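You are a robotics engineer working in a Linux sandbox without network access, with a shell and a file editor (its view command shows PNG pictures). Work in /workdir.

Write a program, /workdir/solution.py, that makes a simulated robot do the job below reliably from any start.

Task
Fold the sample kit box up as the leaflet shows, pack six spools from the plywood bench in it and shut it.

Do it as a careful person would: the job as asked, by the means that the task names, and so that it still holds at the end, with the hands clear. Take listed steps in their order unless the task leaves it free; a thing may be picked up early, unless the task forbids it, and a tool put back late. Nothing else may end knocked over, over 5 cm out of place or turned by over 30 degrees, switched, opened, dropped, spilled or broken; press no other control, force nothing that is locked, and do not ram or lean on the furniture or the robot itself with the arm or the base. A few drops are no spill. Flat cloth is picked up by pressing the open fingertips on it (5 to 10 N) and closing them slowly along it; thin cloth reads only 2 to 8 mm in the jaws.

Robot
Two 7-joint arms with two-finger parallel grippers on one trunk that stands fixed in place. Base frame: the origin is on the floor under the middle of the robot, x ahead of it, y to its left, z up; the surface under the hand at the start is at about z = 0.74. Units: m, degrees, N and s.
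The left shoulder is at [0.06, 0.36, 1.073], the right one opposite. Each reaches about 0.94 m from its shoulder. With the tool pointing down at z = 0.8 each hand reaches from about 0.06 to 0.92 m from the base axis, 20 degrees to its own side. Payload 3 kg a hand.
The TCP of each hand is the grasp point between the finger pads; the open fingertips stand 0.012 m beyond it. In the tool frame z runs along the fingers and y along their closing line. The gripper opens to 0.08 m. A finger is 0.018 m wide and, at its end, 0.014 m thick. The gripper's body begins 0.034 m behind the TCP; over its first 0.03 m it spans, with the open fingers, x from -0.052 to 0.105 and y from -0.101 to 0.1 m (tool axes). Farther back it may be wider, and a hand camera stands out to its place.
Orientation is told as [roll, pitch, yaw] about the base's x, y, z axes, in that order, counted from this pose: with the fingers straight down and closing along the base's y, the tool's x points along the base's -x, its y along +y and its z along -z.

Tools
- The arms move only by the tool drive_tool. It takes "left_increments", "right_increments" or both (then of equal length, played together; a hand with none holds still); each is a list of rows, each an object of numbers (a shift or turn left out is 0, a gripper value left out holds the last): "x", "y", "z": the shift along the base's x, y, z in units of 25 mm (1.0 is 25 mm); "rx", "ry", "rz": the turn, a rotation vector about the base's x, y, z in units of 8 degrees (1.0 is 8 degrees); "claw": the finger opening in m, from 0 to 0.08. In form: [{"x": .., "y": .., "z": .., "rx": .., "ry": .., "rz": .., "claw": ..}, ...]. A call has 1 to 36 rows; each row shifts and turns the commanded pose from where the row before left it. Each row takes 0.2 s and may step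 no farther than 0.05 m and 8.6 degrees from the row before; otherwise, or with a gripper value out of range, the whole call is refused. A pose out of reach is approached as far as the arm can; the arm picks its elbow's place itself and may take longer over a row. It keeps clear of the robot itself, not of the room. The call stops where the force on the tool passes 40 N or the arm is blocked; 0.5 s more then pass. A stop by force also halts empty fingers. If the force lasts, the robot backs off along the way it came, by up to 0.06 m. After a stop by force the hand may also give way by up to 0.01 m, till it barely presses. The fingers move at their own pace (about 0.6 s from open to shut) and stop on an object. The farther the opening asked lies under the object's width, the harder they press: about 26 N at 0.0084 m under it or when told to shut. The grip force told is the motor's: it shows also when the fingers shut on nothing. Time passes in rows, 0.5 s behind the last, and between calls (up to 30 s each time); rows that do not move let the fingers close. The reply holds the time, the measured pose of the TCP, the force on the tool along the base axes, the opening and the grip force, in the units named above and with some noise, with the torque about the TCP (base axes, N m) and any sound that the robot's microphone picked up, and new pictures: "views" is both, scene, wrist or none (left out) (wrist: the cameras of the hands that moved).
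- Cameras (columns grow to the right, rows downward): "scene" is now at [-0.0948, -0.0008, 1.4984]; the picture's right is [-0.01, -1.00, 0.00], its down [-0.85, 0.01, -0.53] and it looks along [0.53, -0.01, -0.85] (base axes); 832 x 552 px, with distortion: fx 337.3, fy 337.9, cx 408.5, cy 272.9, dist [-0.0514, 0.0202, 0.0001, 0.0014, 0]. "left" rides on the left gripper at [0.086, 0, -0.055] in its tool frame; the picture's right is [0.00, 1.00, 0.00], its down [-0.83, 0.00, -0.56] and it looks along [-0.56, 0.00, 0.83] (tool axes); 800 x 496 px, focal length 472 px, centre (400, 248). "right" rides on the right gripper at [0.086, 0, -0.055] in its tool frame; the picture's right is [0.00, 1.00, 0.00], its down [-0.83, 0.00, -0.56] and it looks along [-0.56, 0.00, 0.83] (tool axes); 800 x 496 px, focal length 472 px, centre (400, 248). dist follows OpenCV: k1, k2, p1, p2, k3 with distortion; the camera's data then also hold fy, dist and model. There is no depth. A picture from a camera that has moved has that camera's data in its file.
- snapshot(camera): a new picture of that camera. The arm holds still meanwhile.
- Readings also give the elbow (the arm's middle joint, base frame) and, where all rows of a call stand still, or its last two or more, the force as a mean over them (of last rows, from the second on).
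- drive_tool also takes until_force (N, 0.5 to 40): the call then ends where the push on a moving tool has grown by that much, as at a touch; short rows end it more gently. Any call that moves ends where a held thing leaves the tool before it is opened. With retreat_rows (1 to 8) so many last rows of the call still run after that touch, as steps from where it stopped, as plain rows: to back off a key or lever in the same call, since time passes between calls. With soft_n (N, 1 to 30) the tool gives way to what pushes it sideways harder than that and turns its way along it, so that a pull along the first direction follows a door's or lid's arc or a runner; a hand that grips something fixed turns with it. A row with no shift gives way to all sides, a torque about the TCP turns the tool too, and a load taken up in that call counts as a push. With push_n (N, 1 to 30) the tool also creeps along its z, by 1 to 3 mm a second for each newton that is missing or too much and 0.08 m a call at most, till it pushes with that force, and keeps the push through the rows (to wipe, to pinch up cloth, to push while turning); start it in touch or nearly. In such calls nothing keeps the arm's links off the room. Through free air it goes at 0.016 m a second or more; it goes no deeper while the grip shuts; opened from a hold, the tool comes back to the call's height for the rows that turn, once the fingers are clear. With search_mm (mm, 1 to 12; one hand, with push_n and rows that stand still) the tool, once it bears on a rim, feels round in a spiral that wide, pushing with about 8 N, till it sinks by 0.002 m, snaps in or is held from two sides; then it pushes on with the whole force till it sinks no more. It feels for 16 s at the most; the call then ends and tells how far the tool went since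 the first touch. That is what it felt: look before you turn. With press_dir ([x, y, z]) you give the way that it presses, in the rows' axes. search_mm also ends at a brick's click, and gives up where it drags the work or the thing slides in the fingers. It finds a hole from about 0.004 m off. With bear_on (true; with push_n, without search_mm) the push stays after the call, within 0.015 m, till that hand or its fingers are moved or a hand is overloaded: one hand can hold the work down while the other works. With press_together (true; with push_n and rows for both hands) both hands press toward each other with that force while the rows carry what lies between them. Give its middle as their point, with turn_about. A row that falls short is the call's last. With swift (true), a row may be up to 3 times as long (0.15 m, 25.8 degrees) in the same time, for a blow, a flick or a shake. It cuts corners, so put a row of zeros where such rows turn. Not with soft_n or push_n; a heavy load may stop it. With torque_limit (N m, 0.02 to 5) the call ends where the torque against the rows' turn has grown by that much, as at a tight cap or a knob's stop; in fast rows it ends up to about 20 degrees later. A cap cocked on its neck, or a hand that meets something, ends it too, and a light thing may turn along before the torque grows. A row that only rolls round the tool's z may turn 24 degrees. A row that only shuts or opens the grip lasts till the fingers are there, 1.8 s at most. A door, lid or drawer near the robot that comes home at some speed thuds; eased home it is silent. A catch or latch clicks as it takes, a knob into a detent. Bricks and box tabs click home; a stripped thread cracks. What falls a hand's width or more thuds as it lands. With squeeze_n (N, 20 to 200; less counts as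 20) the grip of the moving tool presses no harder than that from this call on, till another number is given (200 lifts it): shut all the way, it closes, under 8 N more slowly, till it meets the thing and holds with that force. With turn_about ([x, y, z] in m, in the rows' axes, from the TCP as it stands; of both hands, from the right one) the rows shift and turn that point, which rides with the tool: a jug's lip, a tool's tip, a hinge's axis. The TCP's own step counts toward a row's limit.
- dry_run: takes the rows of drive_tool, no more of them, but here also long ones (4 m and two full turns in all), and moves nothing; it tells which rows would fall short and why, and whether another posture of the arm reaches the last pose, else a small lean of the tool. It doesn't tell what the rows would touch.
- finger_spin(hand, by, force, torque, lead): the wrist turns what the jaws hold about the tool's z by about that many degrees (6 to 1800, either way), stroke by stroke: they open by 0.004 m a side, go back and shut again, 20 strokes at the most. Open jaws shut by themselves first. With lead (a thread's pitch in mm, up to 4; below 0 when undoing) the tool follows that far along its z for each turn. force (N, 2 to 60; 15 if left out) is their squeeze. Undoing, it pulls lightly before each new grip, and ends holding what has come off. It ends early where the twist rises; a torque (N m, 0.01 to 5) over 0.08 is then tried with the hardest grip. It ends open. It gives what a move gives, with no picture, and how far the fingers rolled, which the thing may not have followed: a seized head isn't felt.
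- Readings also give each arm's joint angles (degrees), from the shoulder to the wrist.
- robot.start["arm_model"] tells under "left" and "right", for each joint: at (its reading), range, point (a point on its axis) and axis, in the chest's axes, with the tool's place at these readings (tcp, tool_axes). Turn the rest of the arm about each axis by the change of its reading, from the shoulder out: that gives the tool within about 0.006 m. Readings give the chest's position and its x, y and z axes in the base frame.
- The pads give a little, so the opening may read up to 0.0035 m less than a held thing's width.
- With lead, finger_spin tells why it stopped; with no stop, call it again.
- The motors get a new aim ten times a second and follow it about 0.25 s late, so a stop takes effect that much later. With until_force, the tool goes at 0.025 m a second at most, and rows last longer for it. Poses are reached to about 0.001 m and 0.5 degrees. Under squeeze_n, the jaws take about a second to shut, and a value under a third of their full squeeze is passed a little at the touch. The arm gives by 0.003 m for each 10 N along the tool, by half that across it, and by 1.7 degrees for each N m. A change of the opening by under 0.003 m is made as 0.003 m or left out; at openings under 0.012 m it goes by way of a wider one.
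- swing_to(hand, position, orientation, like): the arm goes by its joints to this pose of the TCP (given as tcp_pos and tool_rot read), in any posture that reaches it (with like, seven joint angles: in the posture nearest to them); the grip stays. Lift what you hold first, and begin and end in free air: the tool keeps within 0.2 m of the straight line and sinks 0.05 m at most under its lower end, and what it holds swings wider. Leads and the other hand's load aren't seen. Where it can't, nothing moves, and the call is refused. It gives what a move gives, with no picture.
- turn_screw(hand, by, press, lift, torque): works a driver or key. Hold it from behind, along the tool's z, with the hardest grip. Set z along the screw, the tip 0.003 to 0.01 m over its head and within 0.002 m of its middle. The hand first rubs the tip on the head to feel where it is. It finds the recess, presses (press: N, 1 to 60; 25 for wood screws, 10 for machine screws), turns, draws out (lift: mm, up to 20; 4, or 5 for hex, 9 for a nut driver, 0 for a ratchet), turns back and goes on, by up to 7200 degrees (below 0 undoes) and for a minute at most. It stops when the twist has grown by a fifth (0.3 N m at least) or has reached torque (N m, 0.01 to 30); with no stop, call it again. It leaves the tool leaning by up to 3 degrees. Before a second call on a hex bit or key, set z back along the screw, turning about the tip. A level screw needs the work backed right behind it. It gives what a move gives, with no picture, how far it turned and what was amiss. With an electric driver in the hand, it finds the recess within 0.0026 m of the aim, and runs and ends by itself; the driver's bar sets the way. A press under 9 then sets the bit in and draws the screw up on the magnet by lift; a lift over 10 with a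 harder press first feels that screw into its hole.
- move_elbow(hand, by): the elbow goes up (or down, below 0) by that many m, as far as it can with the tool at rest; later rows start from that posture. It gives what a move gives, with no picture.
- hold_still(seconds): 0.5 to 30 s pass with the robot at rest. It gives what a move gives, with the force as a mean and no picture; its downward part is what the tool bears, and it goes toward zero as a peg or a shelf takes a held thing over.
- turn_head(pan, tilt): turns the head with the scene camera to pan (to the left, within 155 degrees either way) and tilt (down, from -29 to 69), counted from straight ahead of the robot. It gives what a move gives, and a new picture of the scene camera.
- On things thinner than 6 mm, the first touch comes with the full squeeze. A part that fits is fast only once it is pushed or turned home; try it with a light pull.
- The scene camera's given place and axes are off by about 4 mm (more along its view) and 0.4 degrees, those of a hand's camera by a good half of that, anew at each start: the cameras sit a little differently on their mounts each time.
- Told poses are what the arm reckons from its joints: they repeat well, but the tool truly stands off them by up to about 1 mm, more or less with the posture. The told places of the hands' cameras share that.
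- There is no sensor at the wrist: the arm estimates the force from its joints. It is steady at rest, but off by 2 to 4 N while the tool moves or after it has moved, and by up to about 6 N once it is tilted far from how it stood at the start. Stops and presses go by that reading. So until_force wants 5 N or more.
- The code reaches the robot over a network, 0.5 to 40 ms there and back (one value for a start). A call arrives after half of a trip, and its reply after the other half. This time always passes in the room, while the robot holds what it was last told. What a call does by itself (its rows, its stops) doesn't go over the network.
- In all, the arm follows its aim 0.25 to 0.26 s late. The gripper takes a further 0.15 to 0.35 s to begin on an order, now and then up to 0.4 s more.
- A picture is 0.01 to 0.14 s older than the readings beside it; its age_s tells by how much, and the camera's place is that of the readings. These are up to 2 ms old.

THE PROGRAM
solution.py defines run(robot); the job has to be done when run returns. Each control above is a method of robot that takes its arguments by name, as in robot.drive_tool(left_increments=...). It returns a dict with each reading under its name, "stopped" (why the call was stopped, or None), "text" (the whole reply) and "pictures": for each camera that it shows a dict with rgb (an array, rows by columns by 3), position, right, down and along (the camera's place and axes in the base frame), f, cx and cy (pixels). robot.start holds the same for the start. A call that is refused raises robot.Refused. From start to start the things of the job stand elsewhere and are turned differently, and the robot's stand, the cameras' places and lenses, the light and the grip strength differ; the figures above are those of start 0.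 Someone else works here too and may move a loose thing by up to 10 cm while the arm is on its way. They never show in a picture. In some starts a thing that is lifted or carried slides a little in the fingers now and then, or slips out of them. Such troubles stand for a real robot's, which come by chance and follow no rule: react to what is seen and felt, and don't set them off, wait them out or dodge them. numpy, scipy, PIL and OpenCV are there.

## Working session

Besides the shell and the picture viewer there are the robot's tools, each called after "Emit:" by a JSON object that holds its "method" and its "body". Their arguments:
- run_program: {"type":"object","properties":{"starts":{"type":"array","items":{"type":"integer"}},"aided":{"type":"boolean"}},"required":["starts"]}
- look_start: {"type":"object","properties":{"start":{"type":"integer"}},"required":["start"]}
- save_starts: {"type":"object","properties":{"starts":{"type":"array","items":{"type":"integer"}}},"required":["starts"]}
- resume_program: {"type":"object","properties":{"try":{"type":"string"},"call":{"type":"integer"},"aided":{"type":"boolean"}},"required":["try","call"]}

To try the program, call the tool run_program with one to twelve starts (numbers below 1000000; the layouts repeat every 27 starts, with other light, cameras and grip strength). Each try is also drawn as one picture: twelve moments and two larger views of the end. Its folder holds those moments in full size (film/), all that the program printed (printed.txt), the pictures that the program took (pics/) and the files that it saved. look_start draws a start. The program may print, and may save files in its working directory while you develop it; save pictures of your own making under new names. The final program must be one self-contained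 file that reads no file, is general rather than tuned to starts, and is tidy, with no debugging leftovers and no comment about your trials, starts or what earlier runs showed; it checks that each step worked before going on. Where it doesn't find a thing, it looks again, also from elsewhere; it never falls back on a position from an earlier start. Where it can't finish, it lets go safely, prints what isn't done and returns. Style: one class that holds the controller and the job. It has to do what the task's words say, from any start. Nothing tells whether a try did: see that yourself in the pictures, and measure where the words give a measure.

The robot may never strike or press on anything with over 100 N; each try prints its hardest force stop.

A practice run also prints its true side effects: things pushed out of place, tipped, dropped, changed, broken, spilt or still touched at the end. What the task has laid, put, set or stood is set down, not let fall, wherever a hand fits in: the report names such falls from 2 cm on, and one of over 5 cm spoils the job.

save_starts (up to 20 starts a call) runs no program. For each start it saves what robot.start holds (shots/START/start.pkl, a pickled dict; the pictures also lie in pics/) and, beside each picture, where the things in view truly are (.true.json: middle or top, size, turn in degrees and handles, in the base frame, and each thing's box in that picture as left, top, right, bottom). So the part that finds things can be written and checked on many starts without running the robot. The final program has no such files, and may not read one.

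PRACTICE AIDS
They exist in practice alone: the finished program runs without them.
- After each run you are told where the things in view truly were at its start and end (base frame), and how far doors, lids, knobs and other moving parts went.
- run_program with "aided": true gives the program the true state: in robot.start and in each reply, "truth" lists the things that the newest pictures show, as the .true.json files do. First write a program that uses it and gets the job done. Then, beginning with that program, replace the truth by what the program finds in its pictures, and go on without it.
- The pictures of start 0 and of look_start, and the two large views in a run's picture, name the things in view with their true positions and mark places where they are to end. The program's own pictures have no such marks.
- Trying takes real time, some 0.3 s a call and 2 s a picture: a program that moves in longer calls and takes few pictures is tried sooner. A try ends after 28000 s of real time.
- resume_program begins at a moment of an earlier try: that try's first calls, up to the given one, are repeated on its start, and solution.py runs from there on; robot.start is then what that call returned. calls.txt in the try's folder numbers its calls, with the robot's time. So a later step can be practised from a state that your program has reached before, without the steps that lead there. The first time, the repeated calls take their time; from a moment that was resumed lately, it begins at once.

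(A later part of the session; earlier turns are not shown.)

Emit:
{"method": "resume_program", "body": {"try": "028_start0", "call": 83, "aided": true}}

```text
start 0: the program ran to its end; ended at 268 s after 21 calls; force stops 0; side effects: kit box is still touched; picture: runs/032_start0/film.png
truly, at the start (base frame, m): sample kit box middle [0.395, -0.022, 0.741], turned -84.0 degrees; spool middle [0.489, 0.175, 0.752], turned -54.0 degrees; sample kit box inside top [0.397, -0.022, 0.743], turned -84.0 degrees; spool middle [0.514, -0.206, 0.752], turned 40.0 degrees; spool middle [0.347, -0.218, 0.752], turned -11.0 degrees; spool middle [0.319, 0.225, 0.752], turned -96.0 degrees; spool middle [0.241, 0.185, 0.752], turned -72.0 degrees; spool middle [0.353, -0.297, 0.752], turned 38.0 degrees; sample kit box left lid wing middle [0.568, 0.102, 0.741], turned to 0.0 degrees (shut 90.0, open 0.0); sample kit box left back ear middle [0.476, 0.102, 0.741], turned to 0.0 degrees (shut 90.0, open 0.0); sample kit box right lid wing middle [0.589, -0.109, 0.741], turned to 0.0 degrees (shut 90.0, open 0.0); sample kit box right back ear middle [0.499, -0.128, 0.741], turned to 0.0 degrees (shut 90.0, open 0.0); sample kit box left side middle [0.383, 0.093, 0.741], turned to 0.0 degrees (shut 90.0, open 0.0); sample kit box lid middle [0.576, -0.004, 0.741], turned to 0.0 degrees (shut 90.0, open 0.0); sample kit box back wall middle [0.488, -0.013, 0.741], turned to -0.0 degrees (shut 90.0, open 0.0); sample kit box right side middle [0.407, -0.137, 0.741], turned to 0.0 degrees (shut 90.0, open 0.0)
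truly, at the end (base frame, m): sample kit box middle [0.398, -0.017, 0.741], turned -82.0 degrees; spool middle [0.489, 0.175, 0.752], turned -54.0 degrees; sample kit box inside top [0.4, -0.017, 0.743], turned -82.0 degrees; spool middle [0.514, -0.206, 0.752], turned 40.0 degrees; spool middle [0.347, -0.218, 0.752], turned -11.0 degrees; spool middle [0.319, 0.225, 0.752], turned -96.0 degrees; spool middle [0.241, 0.185, 0.752], turned -72.0 degrees; spool middle [0.353, -0.297, 0.752], turned 38.0 degrees; sample kit box inner wall middle [0.334, -0.026, 0.763], turned to 89.5 degrees (shut 90.0, open 0.0); sample kit box front wall middle [0.327, -0.027, 0.763], turned to 89.3 degrees (shut 90.0, open 0.0); sample kit box wall top middle [0.33, -0.027, 0.785], turned to 89.6 degrees (shut 90.0, open 0.0); sample kit box left side middle [0.386, 0.076, 0.763], turned to 90.5 degrees (shut 90.0, open 0.0); sample kit box right lid wing middle [0.552, -0.088, 0.83], turned to 85.3 degrees (shut 90.0, open 0.0); sample kit box left back ear middle [0.458, 0.061, 0.763], turned to 86.5 degrees (shut 90.0, open 0.0); sample kit box back wall middle [0.485, -0.006, 0.756], turned to 42.7 degrees (shut 90.0, open 0.0); sample kit box right back ear middle [0.477, -0.077, 0.763], turned to 85.5 degrees (shut 90.0, open 0.0)
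truly, parts that move: sample kit box left lid wing turns from 90 (shut) to 0 (open) degrees: 0 at the start, 0 to 0 on the way, 0 at the end; sample kit box left back ear turns from 90 (shut) to 0 (open) degrees: 0 at the start, 0 to 86.8 on the way, 86.5 at the end; sample kit box right lid wing turns from 90 (shut) to 0 (open) degrees: 0 at the start, 0 to 144.9 on the way, 85.3 at the end; sample kit box right back ear turns from 90 (shut) to 0 (open) degrees: 0 at the start, 0 to 90 on the way, 85.5 at the end; sample kit box left side turns from 90 (shut) to 0 (open) degrees: 0 at the start, 0 to 90.7 on the way, 90.5 at the end; sample kit box lid turns from 90 (shut) to 0 (open) degrees: 0 at the start, -1 to 9.2 on the way, 3.4 at the end; sample kit box back wall turns from 90 (shut) to 0 (open) degrees: -0 at the start, -0 to 90.6 on the way, 42.7 at the end; sample kit box right side turns from 90 (shut) to 0 (open) degrees: 0 at the start, 0 to 89.3 on the way, 89.3 at the end
 -84.0 t22, FW=89.4, IN=89.8, LID=-1.0, TOP=90.8, lfe=89.6, ls=90.7, rbe=85.4, rs=89.3
t232.8 l tip[-68.1   9.4  21.1] F[-0.3  2.7 10.9] o10.9 r tip[ 149.5 -109.4   76.4] F[-0.2 -0.7 -2.4] o0.0 163 l7/hand
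    BOX [0.406, -0.023, 0.754] -84.0 t9, FW=90.6, IN=89.8, LID=7.0, TOP=90.9, lfe=90.0, ls=90.5, rbe=85.4, rlw=6.6, rs=89.3
t235.2 r tip[  73.  -110.6   95.7] F[ 1.8  0.9 -1.9] o0.0 163 l7/hand
    BOX [0.403, -0.025, 0.746] -86.0 t3, BW=90.6, FW=90.6, IN=89.8, LID=7.3, TOP=90.9, lfe=90.0, ls=90.5, rlw=3.5, rs=89.3
t240.9 r tip[ 167.8 -110.6   63.7] F[-1.8 -1.6  0.1] o0.0 164 l7/hand
    BOX [0.404, -0.021, 0.742] -83.0 t0, FW=89.4, IN=89.9, LID=0.9, TOP=90.8, lbe=86.8, lfe=89.6, ls=90.5, rbe=85.6, rlw=1.4
t243.2 l tip[-68.3  10.8  89.7] F[0.6 0.3 0.2] o30.4 190 l7/hand
    BOX [0.401, -0.021, 0.741] -83.0 t0, FW=89.3, IN=89.5, LID=0.8, TOP=89.6, ls=90.5, rbe=85.5, rlw=1.4, rs=89.3
== wing1
t245.7 l tip[-11.6  20.1 109.9] F[-0.8  2.1 -0.1] o30.4 148 hand/l6
   like [-14.  23.  59. 139. -48.  34.  89.] got [-11.3, 21.9, 56.7, 138.9, -45.4, 32.7, 87.5]
    BOX [0.401, -0.02, 0.742] -83.0 t0, FW=89.3, IN=89.5, LID=0.7, TOP=89.6, lbe=86.7, ls=90.5, rbe=85.5, rlw=1.4
t249.2 l tip[-11.9  19.8   3.9] F[-1.4  8.1 30.3] o70.4 r tip[ 167.9 -110.6   63.7] F[-0.7 -0.9  0. ] o0.0 128 l7/hand
    BOX [0.399, -0.016, 0.741] -82.0 t0, BW=44.2, FW=89.3, LID=0.6, TOP=89.6, lbe=86.7, ls=90.5, rbe=85.5, rlw=1.4, rs=89.3
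t251.7 r tip[  79.7 -110.1   96.8] F[ 1.5 -0.3 -0.1] o0.0 133 hand/l7
    BOX [0.399, -0.017, 0.741] -82.0 t0, BW=90.6, FW=89.3, IN=89.5, LID=6.0, TOP=89.6, ls=90.5, rbe=90.0, rlw=2.9, rs=89.3
t255.5 r tip[ 65.1 -96.2  97.1] F[-1.  -2.8  2.6] o39.4 116 hand/l7
    BOX [0.398, -0.018, 0.741] -83.0 t0, BW=87.1, FW=89.3, IN=89.5, LID=9.2, TOP=89.6, ls=90.5, rbe=89.3, rlw=78.2, rs=89.3
t257.8 r tip[ 61.6 -78.3  96.8] F[ 0.1 -4.7  2. ] o22.4 97 hand/l7
    BOX [0.398, -0.018, 0.741] -83.0 t0, BW=85.5, FW=89.3, IN=89.5, LID=6.2, TOP=89.6, ls=90.5, rbe=89.2, rlw=119.2
t259.9 r tip[ 67.3 -72.5  96.9] F[ 0.8 -5.4  0.7] o13.4 96 hand/l7
    BOX [0.398, -0.018, 0.741] -82.0 t0, BW=86.6, FW=89.3, LID=3.4, TOP=89.6, ls=90.5, rbe=89.3, rlw=144.8, rs=89.3
    BOX [0.398, -0.017, 0.741] -82.0 t0, BW=87.0, FLAP=-1.4, FW=89.3, LID=3.4, TOP=89.6, ls=90.5, rbe=89.3, rlw=144.9, rs=89.3
t268.2 r tip[  75.3 -134.1   97. ] F[-0.6  1.7  0. ] o80.0 154 hand/l7
    BOX [0.398, -0.017, 0.741] -82.0 t0, BW=42.7, FW=89.3, IN=89.5, TOP=89.6, lbe=86.5, ls=90.5, rbe=85.5, rlw=85.3, rs=89.3
```

```bash
cd /workdir && ls
```

```text
arm.py
dev.py
e.py
f.sh
flow.py
k1.py
k2.py
k3.py
kin.py
lib.py
lid.py
mk.sh
mont.py
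old_front.py
old_lid.py
pics
runs
shots
sim.py
solution.py
start0
steps.py
t1.py
t2.py
t3.py
t4.py
tab.py
tmp
```

```bash
cd /workdir && cat dev.py && cat steps.py
```

```text
import numpy as np, os, sys, json
from scipy.spatial.transform import Rotation as Rot
np.set_printoptions(suppress=True,linewidth=200)
R0=np.diag([-1.,1,-1])
def rpy(r,p,y): return Rot.from_euler('xyz',[r,p,y],degrees=True).as_matrix()@R0
def rot(ax,a): return Rot.from_rotvec(np.radians(a)*np.array(ax,float)).as_matrix()
X,Y,Z=np.eye(3)
def AB(n): return n if ' ' not in n and n!='lid' else {'lid':'LID','lid flap':'FLAP','wall top':'TOP','inner wall':'IN','front wall':'FW','back wall':'BW'}.get(n,''.join(w[0] for w in n.split()))
class Abort(Exception): pass
class Log:
    "records every call and its readings"
    def __init__(s,r): s._r=r; s.start=r.start; s.Refused=r.Refused; s.L=[('start',{},s.keep(r.start))]
    def keep(s,d): return {k:v for k,v in d.items() if k!='pictures'}
    def __getattr__(s,n):
        def f(**k):
            d=getattr(s._r,n)(**k); s.L.append((n,k,s.keep(d))); return d
        return f
    def save(s):
        import pickle; pickle.dump(s.L,open('log.pkl','wb'))
class C:
    def __init__(s,robot,o=(0.395,-0.0222),yaw=5.8):
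        s.r=robot; s.last=robot.start; s.rec=[]
        s.cmd={h:s.pose(h) for h in ('left','right')}
        s.o=np.array([o[0],o[1],0.74]); s.B=rot(Z,yaw)
    def pose(s,h):
        return np.array(s.last[h+'_tcp_pos']), rpy(*s.last[h+'_tool_rot'])
    def tip(s,h):
        p,R=s.pose(h); return np.round(1000*s.B.T@(p+0.012*R[:,2]-s.o),1)
    def wrist(s,h):
        import pickle
        if not hasattr(s,'am'): s.am=s.r.start.get('arm_model') or pickle.load(open('/workdir/shots/0/start.pkl','rb'))['arm_model']
        m=s.am[h]; q=np.array(s.last[h+'_joint angles'])-m['at']; p=np.array(m['point'][4])
        for i in (3,2,1,0): p=rot(m['axis'][i],q[i])@(p-m['point'][i])+m['point'][i]
        return np.round(1000*s.B.T@(p+s.last['chest position']-s.o)), np.round(1000*s.B.T@(s.last[h+'_elbow']-s.o)), np.round(s.last[h+'_joint angles'])
    def arms(s):
        if 'left_elbow' not in s.last: return
        for h in ('left','right'): print('     ',h,'wrist %s elbow %s q %s'%s.wrist(h))
    def force(s,h): return s.B.T@np.array(s.last[h+'_wrist_force'])
    def ang(s,n):
        for x in s.last.get('truth') or []:
            if 'now' in x and AB(x['name'][15:])==n: return x['now']
    def w(s,uvz,R):
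        R=s.B@R
        return s.o+s.B@np.array(uvz)/1000-0.012*R[:,2],R
    def go(s,left=None,right=None,step=0.03,turn=7,hold=0,may_stop=False,**k):
        # each: list of (uvz_mm of the tip, R in box frame, claw)
        P={h:p for h,p in (('left',left),('right',right)) if p}
        rows={h:[] for h in P}
        for i in range(max(map(len,P.values()))):
            D={}; st=step; s.rec.append(('go',{h:p[min(i,len(p)-1)][:2] for h,p in P.items()}))
            for h,p in P.items():
                q=p[min(i,len(p)-1)]; t,R=s.w(q[0],q[1]); p0,Ra=s.cmd[h]; st=min(st,q[3]/1000) if len(q)>3 else st
                D[h]=(t-p0,Rot.from_matrix(R@Ra.T).as_rotvec(degrees=True),q[2] if len(q)>2 else None); s.cmd[h]=(t,R)
            n=int(max(max(1,np.ceil(np.linalg.norm(d)/st-1e-6),np.ceil(np.linalg.norm(w)/turn)) for d,w,_ in D.values()))
            for h,(d,w,c) in D.items():
                row=dict(zip(['x','y','z','rx','ry','rz'],map(float,list(d/n/0.025)+list(w/n/8))))
                if c is not None: row['claw']=c/1000
                rows[h]+=[row]*n
        for h in rows: rows[h]+=[{}]*hold
        N=len(next(iter(rows.values())))
        for a in range(0,N,36):
            kk=dict(k)
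            if a+36<N: kk.pop('views',None)
            s.last=s.r.drive_tool(**{h+'_increments':r[a:a+36] for h,r in rows.items()},**kk)
            if s.last['stopped'] or 'out of reach' in s.last['text']:
                print('STOP',s.last['stopped'])
                for h in s.cmd: s.cmd[h]=s.pose(h)
                if not may_stop: s.rep(); s.arms(); s.snap('scene'); raise Abort
                break
        s.rep(P)
        return s.last
    def swing(s,h,t,R,psi):
        p,Rr=s.w(t,R)
        if 'left_joint angles' not in s.last: s.go(**{h:[(t,R)]},turn=8.5); s.rec[-1]+=(psi,); return
        q=solve(Arm(h),p,Rr,psi)
        s.last=s.r.swing_to(hand=h,position=p.tolist(),orientation=Rot.from_matrix(Rr@R0).as_euler('xyz',degrees=True).tolist(),like=q.tolist())
        s.cmd[h]=(p,Rr); s.rep([h]); print('   like',q.round(),'got',s.last[h+'_joint angles'])
    def label(s,n): s.rec.append(('label',n)); print('==',n)
    def clear(s):
        if 'left_joint angles' not in s.last: return ''
        D=between(*[caps(Arm(h),np.array(s.last[h+'_joint angles'])) for h in ('left','right')]); D[10:,10:]=1
        return '%d %s/%s'%amin(D)
    def rep(s,hs=('left','right')):
        L=s.last
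        extra=[l for l in L['text'].split('\n') if not l.startswith(('t:','left_','right_','chest','head','left joints','right joints','stops so far','stopped in'))]
        print('t%.1f'%L['t'],*['%s tip%s F%s o%.1f'%(h[0],s.tip(h),np.round(s.B.T@L[h+'_wrist_force'],1),L[h+'_opening']*1000) for h in hs],*extra,s.clear())
        if L.get('pictures'): s.truth()
    def sync(s):
        T={x['name']:x for x in s.last.get('truth') or []}
        b=T.get('sample kit box')
        if not b: print('no box seen'); return
        a=b['yaw']+90
        if 'pivot' in T.get('sample kit box left side',{}) and 'sample kit box right side' in T:
            P=[(n,np.array(T['sample kit box '+n]['pivot'][:2]),np.array(q)/1000) for n,q in (('left side',(0,94)),('right side',(0,-94)),('front wall',(-71.5,0)),('back wall',(71.5,0))) if 'sample kit box '+n in T]
            p=np.array([x[1] for x in P]); q=np.array([x[2] for x in P]); p=p-p.mean(0); q=q-q.mean(0)
            a=(a+np.degrees(np.arctan2((q[:,0]*p[:,1]-q[:,1]*p[:,0]).sum(),(p*q).sum())))/2
        s.o=np.array([*b['centre'][:2],0.74]); s.B=rot(Z,a)
    def truth(s):
        T=s.last.get('truth') or []
        if isinstance(T,dict): T=T.get('things',T)
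        out=[]
        for x in T:
            if 'now' in x and abs(x['now'])<0.5: continue
            if 'now' in x: out.append('%s=%.1f'%(AB(x['name'][15:]),x['now']))
            elif x['name']=='sample kit box': out.append('BOX %s %s t%s'%(x['centre'],x['yaw'],x['tilt']))
        print('   ',', '.join(sorted(out)))
    def snap(s,c):
        s.last={**s.last,**s.r.snapshot(camera=c)}; s.truth()
    def wait(s,t):
        while t>0: s.last=s.r.hold_still(seconds=min(t,30)); t-=30
def hand(yaw,lean=0,axis=X): return rot(axis,lean)@rpy(0,0,yaw)
def hand(yaw,lean=0,axis=X): return rot(axis,lean)@rpy(0,0,yaw)
OTHER={'left':'right','right':'left'}; SG={'left':1,'right':-1}
def sd(a): return np.sin(np.radians(a))
def cd(a): return np.cos(np.radians(a))
def at(off,p,R):
    "tip centre such that the tool-frame offset (mm from the tip centre) lies at p"
    return np.array(p,float)-R@np.array(off,float)
def corner(R,d,gap=0):
    "offset of the square finger edge that faces direction d"
    return (0,np.sign(R[:,1]@d)*(14+gap/2),0)
def mv(c,h,path,**k): return c.go(**{h:path},**k)
def thin(h,lean=10): return hand(-90*SG[h],-SG[h]*lean)
def press(h,u,v,depth=9,R=None,claw=50):
    if R is None: R=thin(h,12)
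    return [((u,v,65),R,claw),((u,v,9),R,claw,20),((u,v,3),R,claw,1.5),((u,v,4-depth),R,claw,2)]
def rise(c,h,z=70):
    R=c.B.T@c.cmd[h][1]; t=c.tip(h)
    return [((t[0],t[1],t[2]+2),R),((t[0],t[1],z),R)]
def edge(c,h,p,d,R,also={},force=5.5):
    "p: point of the card's edge, d: inward direction. Leaves the finger bearing on it; returns the edge found and the table's height"
    p=np.array([p[0],p[1],0.]); o=p-d*19
    c.go(**{h:[(o+Z*65,R,0),(o+Z*8,R,0,20),(o+Z*2,R,0,1.5),(o-Z*2,R,0,0.8)]},**also)
    z0=c.tip(h)[2]; z=z0-0.5
    mv(c,h,[(o+d+Z*z,R,0)])
    F0=c.force(h)@d; s=-14
    for i in range(7):
        mv(c,h,[(p+d*s+Z*z,R,0,2)])
        F=F0-c.force(h)@d
        if F>force: break
        s+=min((force+2.5-F)/3.3,2)
    else: raise Abort
    return p+d*((c.tip(h)-p)@d+14),z-0.5
def side(c,h,u0=0):
    g=SG[h]; o=OTHER[h]; R=hand(0)
    e,z0=edge(c,h,(u0,g*137.4),-g*Y,R,{o:press(o,0,-g*50)}); e=abs(e[1]); print('edge',e,z0)
    def P(a,r,Rr,off=1.35,dz=0): return (at(corner(Rr,-g*Y),(u0,g*(e-43.4+r*cd(a)+off*sd(a)),z0+1.35+r*sd(a)-off*cd(a)+dz),Rr),Rr,0)
    mv(c,h,[P(a,39.9,R,0.65) for a in range(3,40,3)],step=0.004,views='wrist')
    if c.ang(h[0]+'s')<25: raise Abort
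    mv(c,h,[P(24,45,R),P(12,46,R),P(3,46,R)],step=0.01)
    path=[P(a,42.4,R,dz=-np.interp(a,(12,50,80),(7,5,9))) for a in range(12,81,6)]
    def W(a): return P(a,33,hand(0,-g*np.interp(a,(80,120),(0,18))))
    def now():
        t=c.tip(h)+c.B.T@c.pose(h)[1]@corner(W(150)[1],-g*Y); return np.degrees(np.arctan2(t[2]-z0-1.35,g*t[1]-e+43.4))+2.3
    mv(c,h,path+[W(a) for a in (90,100,110,120,128,133,138,143,148,152,155)],step=0.007); print('angle',now())
    c.wait(4); print('angle',now()); c.wait(6); print('angle',now()); c.snap(h)
    mv(c,h,[W(135),W(120),W(100),((u0,g*135,40),R,0),((u0,g*150,75),R,0)],step=0.02)
def ear(c,h,d,end=148):
    g=SG[h]; r=40 if d>0 else 45; z=26
    def P(a,claw,dv=0,dz=0):
        return (np.array([d*(68.3+r*cd(a)),g*(94+dv-r*sd(a)),z+dz]),hand(-g*(a if d>0 else 180-a)),claw)
    mv(c,h,[P(0,44,16,40),P(0,44,16),P(0,30,10),P(0,14,4),P(0,0,2),P(0,0,1),P(0,0,0)],turn=8.5)
    mv(c,h,[P(a,0) for a in np.linspace(0,end,19)[1:]],turn=8.5,views='wrist'); c.wait(4)
    mv(c,h,[P(a,0) for a in np.linspace(end,100,8)[1:]]+[P(100,16)]*3+[P(100,16,0,40)],turn=8.5,views='wrist')
def chain(a,b,b2,r,off=1.35):
    p=np.array([-71.5,1.35])
    for L,t in ((43.2,a),(6.5,a+b),(r,a+b+b2)): p=p+L*np.array([-cd(t),sd(t)])
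    return p+off*np.array([-sd(t),-cd(t)])
def E(a,b,out=0,low=11): return chain(a,b,b,41.5+out)-[0,low]
def front(c,h):
    g=SG[h]; o=OTHER[h]; R=hand(-90*g); v=g*50; H=hand(0,28,Y); G=40
    c.swing(o,(50,-g*8,110),H,60); c.swing(h,(-145,g*70,110),R,30)
    e,z0=edge(c,h,(-163,v),X,R,{o:[((50,-g*8,z+2),H,30,st) for z,st in ((60,30),(9,20),(3,1.5),(-6,2))]}); du=e[0]+163.2; print('edge',e,z0)
    def Q(p,gap=0): return (np.array([p[0]+du-14-gap/2,v,p[1]+z0]),R,gap)
    mv(c,h,[Q(chain(a,min(a*0.7,12),min(a*0.6,11),np.interp(a,(0,25),(38.3,40)),0.65)) for a in list(np.arange(1,15,1.5))+list(range(16,57,3))],step=0.007,hold=3,views='both')
    if c.ang('FW')<30: raise Abort
    p=chain(55,12,11,40,0.65); R=thin(h,12)
    mv(c,h,[Q(p+[-8,2]),Q(p+[-24,0]),Q(E(19,0,9)+[0,30]),Q(E(19,0,9))],step=0.02,views='both')
    mv(c,h,[Q(E(a,b,-1),min(G,max(0,2*(a-40)))) for a,b in ((19,2),(22,4),(26,7),(32,9),(38,10),(44,10),(50,10),(56,10),(62,10),(68,11))]+[Q(chain(a,b,10,32),G) for a,b in ((74,12),(80,13),(86,14),(90,17))],step=0.007,views='both')
    mv(c,h,[Q(chain(90,b,14,r),G) for b,r in ((24,32),(32,33),(40,34))],step=0.007,views='both')
    mv(c,h,[Q(chain(90,b,14,r),G) for b,r in ((50,35),(60,36),(68,37),(76,38))],step=0.007,views='both')
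    def S(f,r,clear):
        p=chain(90,90,f,r); u0=-72.85-clear
        return (np.array([(p[0]+u0)/2+du,v,p[1]+z0]),R,p[0]-u0)
    mv(c,h,[S(0,27,3),S(10,28,3),S(20,29,2)],step=0.003,views='both')
    mv(c,h,[S(30,30,1),S(40,30,0),S(50,30,0)],step=0.003,views='both')
    mv(c,h,[S(58,30,0),S(66,30,0),S(74,30,0),S(82,30,0)],step=0.002,views='both')
    p=S(90,30,0)[0]
    mv(c,h,[(p,R,0)],hold=5,views='both'); c.wait(2)
    mv(c,h,[(p,R,24)],hold=4); mv(c,h,[(p+[0,0,60],R,24)],views='both')
    mv(c,o,rise(c,o),views='both')
def back(h): return hand(-90*SG[h],-12,Y)
def walls(c,snap):
    side(c,'right')
    c.go(right=[((0,-150,75),thin('right'),50)],left=rise(c,'left')); c.go(left=[((0,160,75),hand(0),0)]); snap()
    side(c,'left'); c.go(right=rise(c,'right')+[((-115,-78,70),back('right'),0)]); snap(); c.go(right=press('right',-115,-78,8,back('right'),0))
    ear(c,'left',1); c.go(left=[((30,120,66),hand(-110),30)]); ear(c,'left',-1)
    c.go(right=rise(c,'right')+[((-60,-160,70),thin('right'),30),((60,-160,70),hand(0),30)],left=[((0,90,70),thin('left'),50)]); snap(); c.go(left=press('left',170,80,7))
    ear(c,'right',1); ear(c,'right',-1); c.go(left=rise(c,'left'),right=[((-100,-100,75),hand(90),0)]); snap()
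```

```bash
cd /workdir && cat lid.py && cat flow.py && cat e.py && cat arm.py
```

```text
def lidp(b,lam,l,w=0):
    "(u,z) of the point l along the lid and w off its inner side"
    t=b+lam
    return np.array([71.5+43.2*cd(b)+l*cd(t)-w*sd(t),1.35+43.2*sd(b)+l*sd(t)+w*cd(t)])
def floor(h,u=0,depth=10): 
    g=SG[h]; R=hand(0,-6,Y)
    return [((u,g*20,z),R,70,st) for z,st in ((70,30),(9,20),(3,1.5),(4-depth,2))]
def fork(h,t=85,yaw=0): return rot(Z,SG[h]*yaw)@hand(90*SG[h],-SG[h]*t)
def behind(h,b,v=110,l0=52):
    u,z=lidp(b,np.interp(b,(30,90),(5,8)),np.interp(b,(40,90),(66,l0)),-1.35)
    return (np.array([u+14,SG[h]*v,z-9*np.interp(b,(70,90),(1,0))]),fork(h,np.interp(b,(40,70),(72,85)),np.interp(b,(40,80),(22,0))),0)
def raise_lid(c,a,tilt=23):
    b=OTHER[a]; g=SG[a]; K=np.array([-72.85,0,0])
    def B(phi,claw,dz=0):
        T=rot(Y,-phi); return (K+T@(np.array([-68.3,-g*10,20+dz])-K),T@thin(b,10),claw)
    p=B(0,30,70); q=behind(a,46,165); c.swing(b,p[0],p[1],60); c.swing(a,q[0]+Z*70,q[1],15)
    c.go(**{b:[B(0,30,45),B(0,30),B(0,16),B(0,0),B(0,0),B(0,0),B(0,0)],a:[q]},views='both')
    mv(c,b,[B(p,0,0.5) for p in np.linspace(0,tilt,7)],views='both')
    mv(c,a,[behind(a,46)],views='both')
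    S=np.linspace(0,1,9)[1:]
    c.go(**{b:[B(tilt*(1-s),0,-3*s**4) for s in S],a:[behind(a,46+4*s) for s in S]},step=0.01,views='both')
    mv(c,a,[behind(a,t) for t in np.linspace(50,94,9)],step=0.012,views='both'); c.wait(3)
    mv(c,a,[behind(a,t) for t in np.linspace(90,38,6)],step=0.02,views='both')
    mv(c,b,[B(0,0),B(0,30),B(0,30),B(0,30),B(0,30,70)],views='both')
def catch(c,h,b0=38):
    p=floor(OTHER[h],-12)[0]; c.swing(OTHER[h],np.add(p[0],(0,0,40)),p[1],20); c.snap('scene'); c.sync()
    p=behind(h,b0,160); path=[behind(h,b0)]
    if c.cmd[h][1][2,2]<-0.6: c.swing(h,p[0]+Z*70,p[1],15); path=[p]+path
    c.go(**{h:path,OTHER[h]:floor(OTHER[h],-12)},views='both')
def wing(c,h,b0=38,end=155,l0=52):
    g=SG[h]
    mv(c,h,[behind(h,b) for b in np.linspace(b0,90,9)],step=0.012,views='both')
    R=fork(h); z=44.5+l0
    def F(s,w,gap): return (np.array([71.5-w+gap/2,g*(89.6-s),z]),R,gap)
    def A(a,r,lean,gap): return F(-r*cd(a)-1.35*sd(a),r*sd(a)-1.35*cd(a)+lean-14,gap)
    mv(c,h,[F(-29,-8,0)]+[A(a,r,lean,gap) for a,r,lean,gap in ((12,29,10,0),(25,29,10,0),(38,30,10,10),(50,31,9,20),(62,32,8,30),(74,33,7,40),(85,34,6,40))],step=0.004,views='both')
    def B(a,r,lean,clear):
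        w=r*sd(a)-1.35*cd(a); return F(-r*cd(a)-1.35*sd(a)+1,w+lean,w+1.35+clear)
    mv(c,h,[B(100,22,5,14),B(110,22,4,10),B(120,23,3,6),B(130,23,2,2)],step=0.003,views='both')
    mv(c,h,[B(140,23,0,0),B(end,23,0,0)],step=0.002,hold=3,views='both'); c.wait(6); c.snap('scene')
    mv(c,h,[F(17,30,60),F(17,35,80),F(17,35,80),F(-45,35,80)],views='both')
def let_go(c,h,claw=30,z=100):
    t=c.tip(h); R=c.B.T@c.cmd[h][1]; mv(c,h,[(t,R,None),(t,R,claw),(t,R,claw),(t,R,claw),((t[0],t[1],z),R,claw)],views='both')
def flap(c,h,end=100):
    g=SG[h]; R0_=hand(-90*g)
    def P(b,f,claw,r=7):
        p=lidp(b,0,133)+r*np.array([cd(b+f),sd(b+f)]); return (np.array([p[0],0,p[1]]),rot(Y,90-b-f)@R0_,claw)
    mv(c,h,[P(55,10,80,70),P(55,10,80,45),P(55,8,80)],views='wrist')
    mv(c,h,[P(57,4,50),P(59,2,25),P(60,0,10),P(60,0,0)],hold=4,views='wrist')
    mv(c,h,[P(np.interp(f,(0,end),(60,46)),f,0) for f in np.linspace(0,end,15)[1:]],views='wrist'); c.wait(4)
    mv(c,h,[P(50,f,0) for f in (85,72,60)]+[P(50,60,30)]*3+[P(50,60,30,70)],views='wrist')
def shut(c,a,f0=56,l0=50):
    b=OTHER[a]; g=SG[a]
    def A(t,out=0,v=78):
        R=fork(a,np.interp(t,(40,70,100,135),(70,85,85,60)),np.interp(t,(40,70),(20,0))); top=t<90
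        u,z=lidp(min(t,90),max(0,t-90),l0+18*top,-1.35-out); return (at(np.add(corner(R,-X),(9 if top else -9,0,-3)),(u,g*v,z),R),R,0)
    RB=hand(0,-8,Y); vb=-g*15
    def B(e,f,r=25,out=0):
        p=180-e+f; u,z=lidp(90,90-e,133)+r*np.array([cd(p),sd(p)])+(1.35+out)*np.array([sd(p),-cd(p)]); return (at((-8,0,-1.5),(u,vb,z),RB),RB,30)
    def Wl(z): return ((-68,vb,z),RB,30,3 if z<52 else 30)
    p=A(30,0,135)
    c.go(**{a:[(p[0]+Z*60,p[1],0),p,p,A(30)],b:[Wl(110),Wl(54),Wl(50),Wl(41)]},views='both')
    mv(c,a,[A(t) for t in (40,50,60,70,80,89,91,99,107,115)],step=0.012,views='both')
    p=B(35,f0,out=30)[0]
    mv(c,b,[Wl(52),((-135,vb,75),RB,30),((-135,vb,p[2]),RB,30)])
    mv(c,a,[A(t) for t in (121,127,133,139,145)],step=0.01,views='both')
    mv(c,b,[B(35,f0,out=30),B(35,f0,out=6)]);mv(c,b,[B(35,f) for f in (f0,65,75,85,95,104)],step=0.005,views='both')
    E_=(31,27,23,19,16,13.5)
    c.go(**{a:[A(180-e) for e in E_],b:[B(e,105) for e in E_]},step=0.005,views='both')
    p=B(13.5,105)[0]
    mv(c,b,[(p+[-15,0,3],RB,30),(p+[-15,0,50],RB,30)],views='both')
    mv(c,a,[A(174),A(180,-2)],step=0.003,views='both')
    mv(c,b,[((-48,vb,90),RB,30),((-48,vb,62),RB,30),((-48,vb,45),RB,30,3)],views='both')
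    c.wait(3)
    c.go(**{a:rise(c,a,120),b:rise(c,b,120)},views='both'); c.wait(3); c.snap('scene')
def lid_up(c,a):
    b=OTHER[a]; g=SG[a]
    c.label('raise'); raise_lid(c,a); c.label('wing1'); catch(c,a); wing(c,a)
def wing2(c,a):
    b=OTHER[a]; g=SG[a]
    c.label('swap'); c.go(**{b:rise(c,b,100)+[((70,-g*200,190),hand(0),0)],a:[((60,g*190,170),fork(a),70)]},views='both'); c.sync(); c.label('wing2'); catch(c,b); wing(c,b)
V='wrist'
def run(robot):
    c=C(robot,(0.4022,-0.0238),5.3)
    try:
        c.go(right=[((60,-200,160),hand(90),0)]); lid_up(c,'right')
    except Abort: print('abort')
import numpy as np, pickle
from scipy.spatial.transform import Rotation as Rot
AM=pickle.load(open('/workdir/shots/0/start.pkl','rb'))['arm_model']; CH=np.array([0,0,1.073])
def rv(w):
    t=np.linalg.norm(w)
    if t<1e-12: return np.eye(3)
    k=w/t; K=np.array([[0,-k[2],k[1]],[k[2],0,-k[0]],[-k[1],k[0],0]]); return np.eye(3)+np.sin(t)*K+(1-np.cos(t))*K@K
class Arm:
    def __init__(s,h):
        m=AM[h]; s.h=h; s.at=np.array(m['at']); s.P=np.array(m['point'])+CH; s.A=np.array(m['axis']); s.A/=np.linalg.norm(s.A,axis=1)[:,None]
        s.tcp=np.array(m['tcp'])+CH; s.R=np.array(m['tool_axes']).T; s.lim=np.array(m['range'])
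    def fk(s,q):
        R=np.eye(3); t=np.zeros(3); P=[]; A=[]
        for i,d in enumerate(np.radians(q-s.at)):
            p=R@s.P[i]+t; a=R@s.A[i]; P.append(p); A.append(a); M=rv(a*d); R=M@R; t=M@(t-p)+p
        return R@s.tcp+t,R@s.R,np.array(P),np.array(A)
    def jac(s,q):
        p,R,P,A=s.fk(q); return p,R,np.vstack([np.cross(A,p-P).T,A.T])
    def ik(s,q,p1,R1,n=3):
        for _ in range(n):
            p,R,J=s.jac(q); e=np.r_[p1-p,Rot.from_matrix(R1@R.T).as_rotvec()]
            q=q+np.degrees(J.T@np.linalg.solve(J@J.T+1e-5*np.eye(6),e))
        return q
def segd(a0,a1,b0,b1):
    "distances between all pairs of segments (n,3),(m,3)"
    d1=(a1-a0)[:,None]; d2=(b1-b0)[None]; r=a0[:,None]-b0[None]
    a=(d1*d1).sum(-1)+1e-12; e=(d2*d2).sum(-1)+1e-12; f=(d2*r).sum(-1); c=(d1*r).sum(-1); b=(d1*d2).sum(-1)
    s=np.clip((b*f-c*e)/(a*e-b*b+1e-14),0,1); t=np.clip((b*s+f)/e,0,1); s=np.clip((b*t-c)/a,0,1)
    return np.linalg.norm(r+d1*s[...,None]-d2*t[...,None],axis=-1)
NAMES=['base','l1','l2','upper','elbow','fore','plate','cap','l6','l7','hand','cam']
def caps(arm,q,par=None):
    p,R,P,A=arm.fk(q); z=R[:,2]; S=P[1]; E=P[3]; W=P[4]; F=P[6]
    f=A[4]*np.sign(A[4]@(W-E)); g=1 if arm.h=='right' else -1; y=A[5]*g
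    F=p-z*((p-W)@z); up=A[2]*np.sign(A[2]@(E-S)); Z=np.array([0,0,1.])
    C=[(S-Z*0.3,S-Z*0.15,0.065),(S-Z*0.15,S,0.06),(S-A[1]*0.065,S+A[1]*0.065,0.06),(S+up*0.05,S+up*0.25,0.06),(E-A[3]*0.06,E+A[3]*0.06,0.06),(W-f*0.33,W-f*0.21,0.058),
       (W-f*0.2+y*0.06,W+y*0.09,0.036),(W+y*0.06,W+y*0.07,0.05),(W+y*0.02,W-y*0.02,0.048),(F-z*0.045,F+z*0.09,0.046),(p-z*0.072-R[:,1]*0.072,p-z*0.072+R[:,1]*0.072,0.032),(p-z*0.062-R[:,0]*0.035,p-z*0.06+R[:,0]*0.088,0.02)]
    return np.array([c[0] for c in C]),np.array([c[1] for c in C]),np.array([c[2] for c in C])
def between(ca,cb):
    return segd(ca[0],ca[1],cb[0],cb[1])-ca[2][:,None]-cb[2][None]
def amin(D,ia=0,ib=0):
    i,j=np.unravel_index(D.argmin(),D.shape); return round(1000*D[i,j]),NAMES[i+ia],NAMES[j+ib]
def swivel(arm,q):
    p,R,P,A=arm.fk(q); S,E,W=P[1],P[3],P[4]; a=(W-S)/np.linalg.norm(W-S); up=np.array([0,0,1.])-a*a[2]; up/=np.linalg.norm(up)
    out=np.cross(up,a)*(1 if arm.h=='left' else -1)
    return np.degrees(np.arctan2((E-S)@out,(E-S)@up))
def track(arm,q,p1,R1,psi=None,n=None):
    "straight move to a pose; with psi, the elbow is steered to that swivel on the way"
    p0,R0,_,_=arm.fk(q); w=Rot.from_matrix(R1@R0.T).as_rotvec(); s0=swivel(arm,q)
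    n=n or int(max(np.linalg.norm(p1-p0)/0.02,np.linalg.norm(w)/0.1,0 if psi is None else abs(psi-s0)/4))+1
    for i in range(1,n+1):
        p=p0+(p1-p0)*i/n; R=rv(w*i/n)@R0; q=arm.ik(q,p,R,2)
        if psi is not None:
            N=np.linalg.svd(arm.jac(q)[2])[2][-1]; s=swivel(arm,q); d=(swivel(arm,q+N*0.1)-s)/0.1
            q=arm.ik(q+N*np.clip((s0+(psi-s0)*i/n-s)/d,-15,15),p,R,2)
    return q
def solve(arm,p,R,psi):
    "the posture (elbow at swivel psi, wrist unflipped) that reaches the pose"
    q=track(arm,arm.at.copy(),p-R[:,2]*0.21+[0,0,-0.21],arm.R,psi)
    for _ in range(3):
        p0,R0,P,A=arm.fk(q); z=R[:,2]; f=A[4]*np.sign(A[4]@(P[4]-P[3]))
        y=np.cross(f,z); y/=np.linalg.norm(y)
        y0=A[5]*np.sign(arm.A[5]@np.cross(arm.P[4]-arm.P[3],arm.R[:,2])); q[4]+=np.degrees(np.arctan2(A[4]@np.cross(y0,y),y0@y))
        p0,R0,P,A=arm.fk(q); q[5]+=np.degrees(np.arctan2(A[5]@np.cross(R0[:,2],z),R0[:,2]@z))
        p0,R0,P,A=arm.fk(q); q[6]+=np.degrees(np.arctan2(A[6]@np.cross(R0[:,0],R[:,0]),R0[:,0]@R[:,0]))
        q=track(arm,q,p,R,psi)
    mid=arm.lim.mean(1)
    Q=[(k-mid+180)%360-180+mid for k in (q,q*[1,-1,1,1,1,1,1]+[180,0,180,0,0,0,0])]
    return min(Q,key=lambda k:max(abs(k[0]),abs(k[2])))
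```

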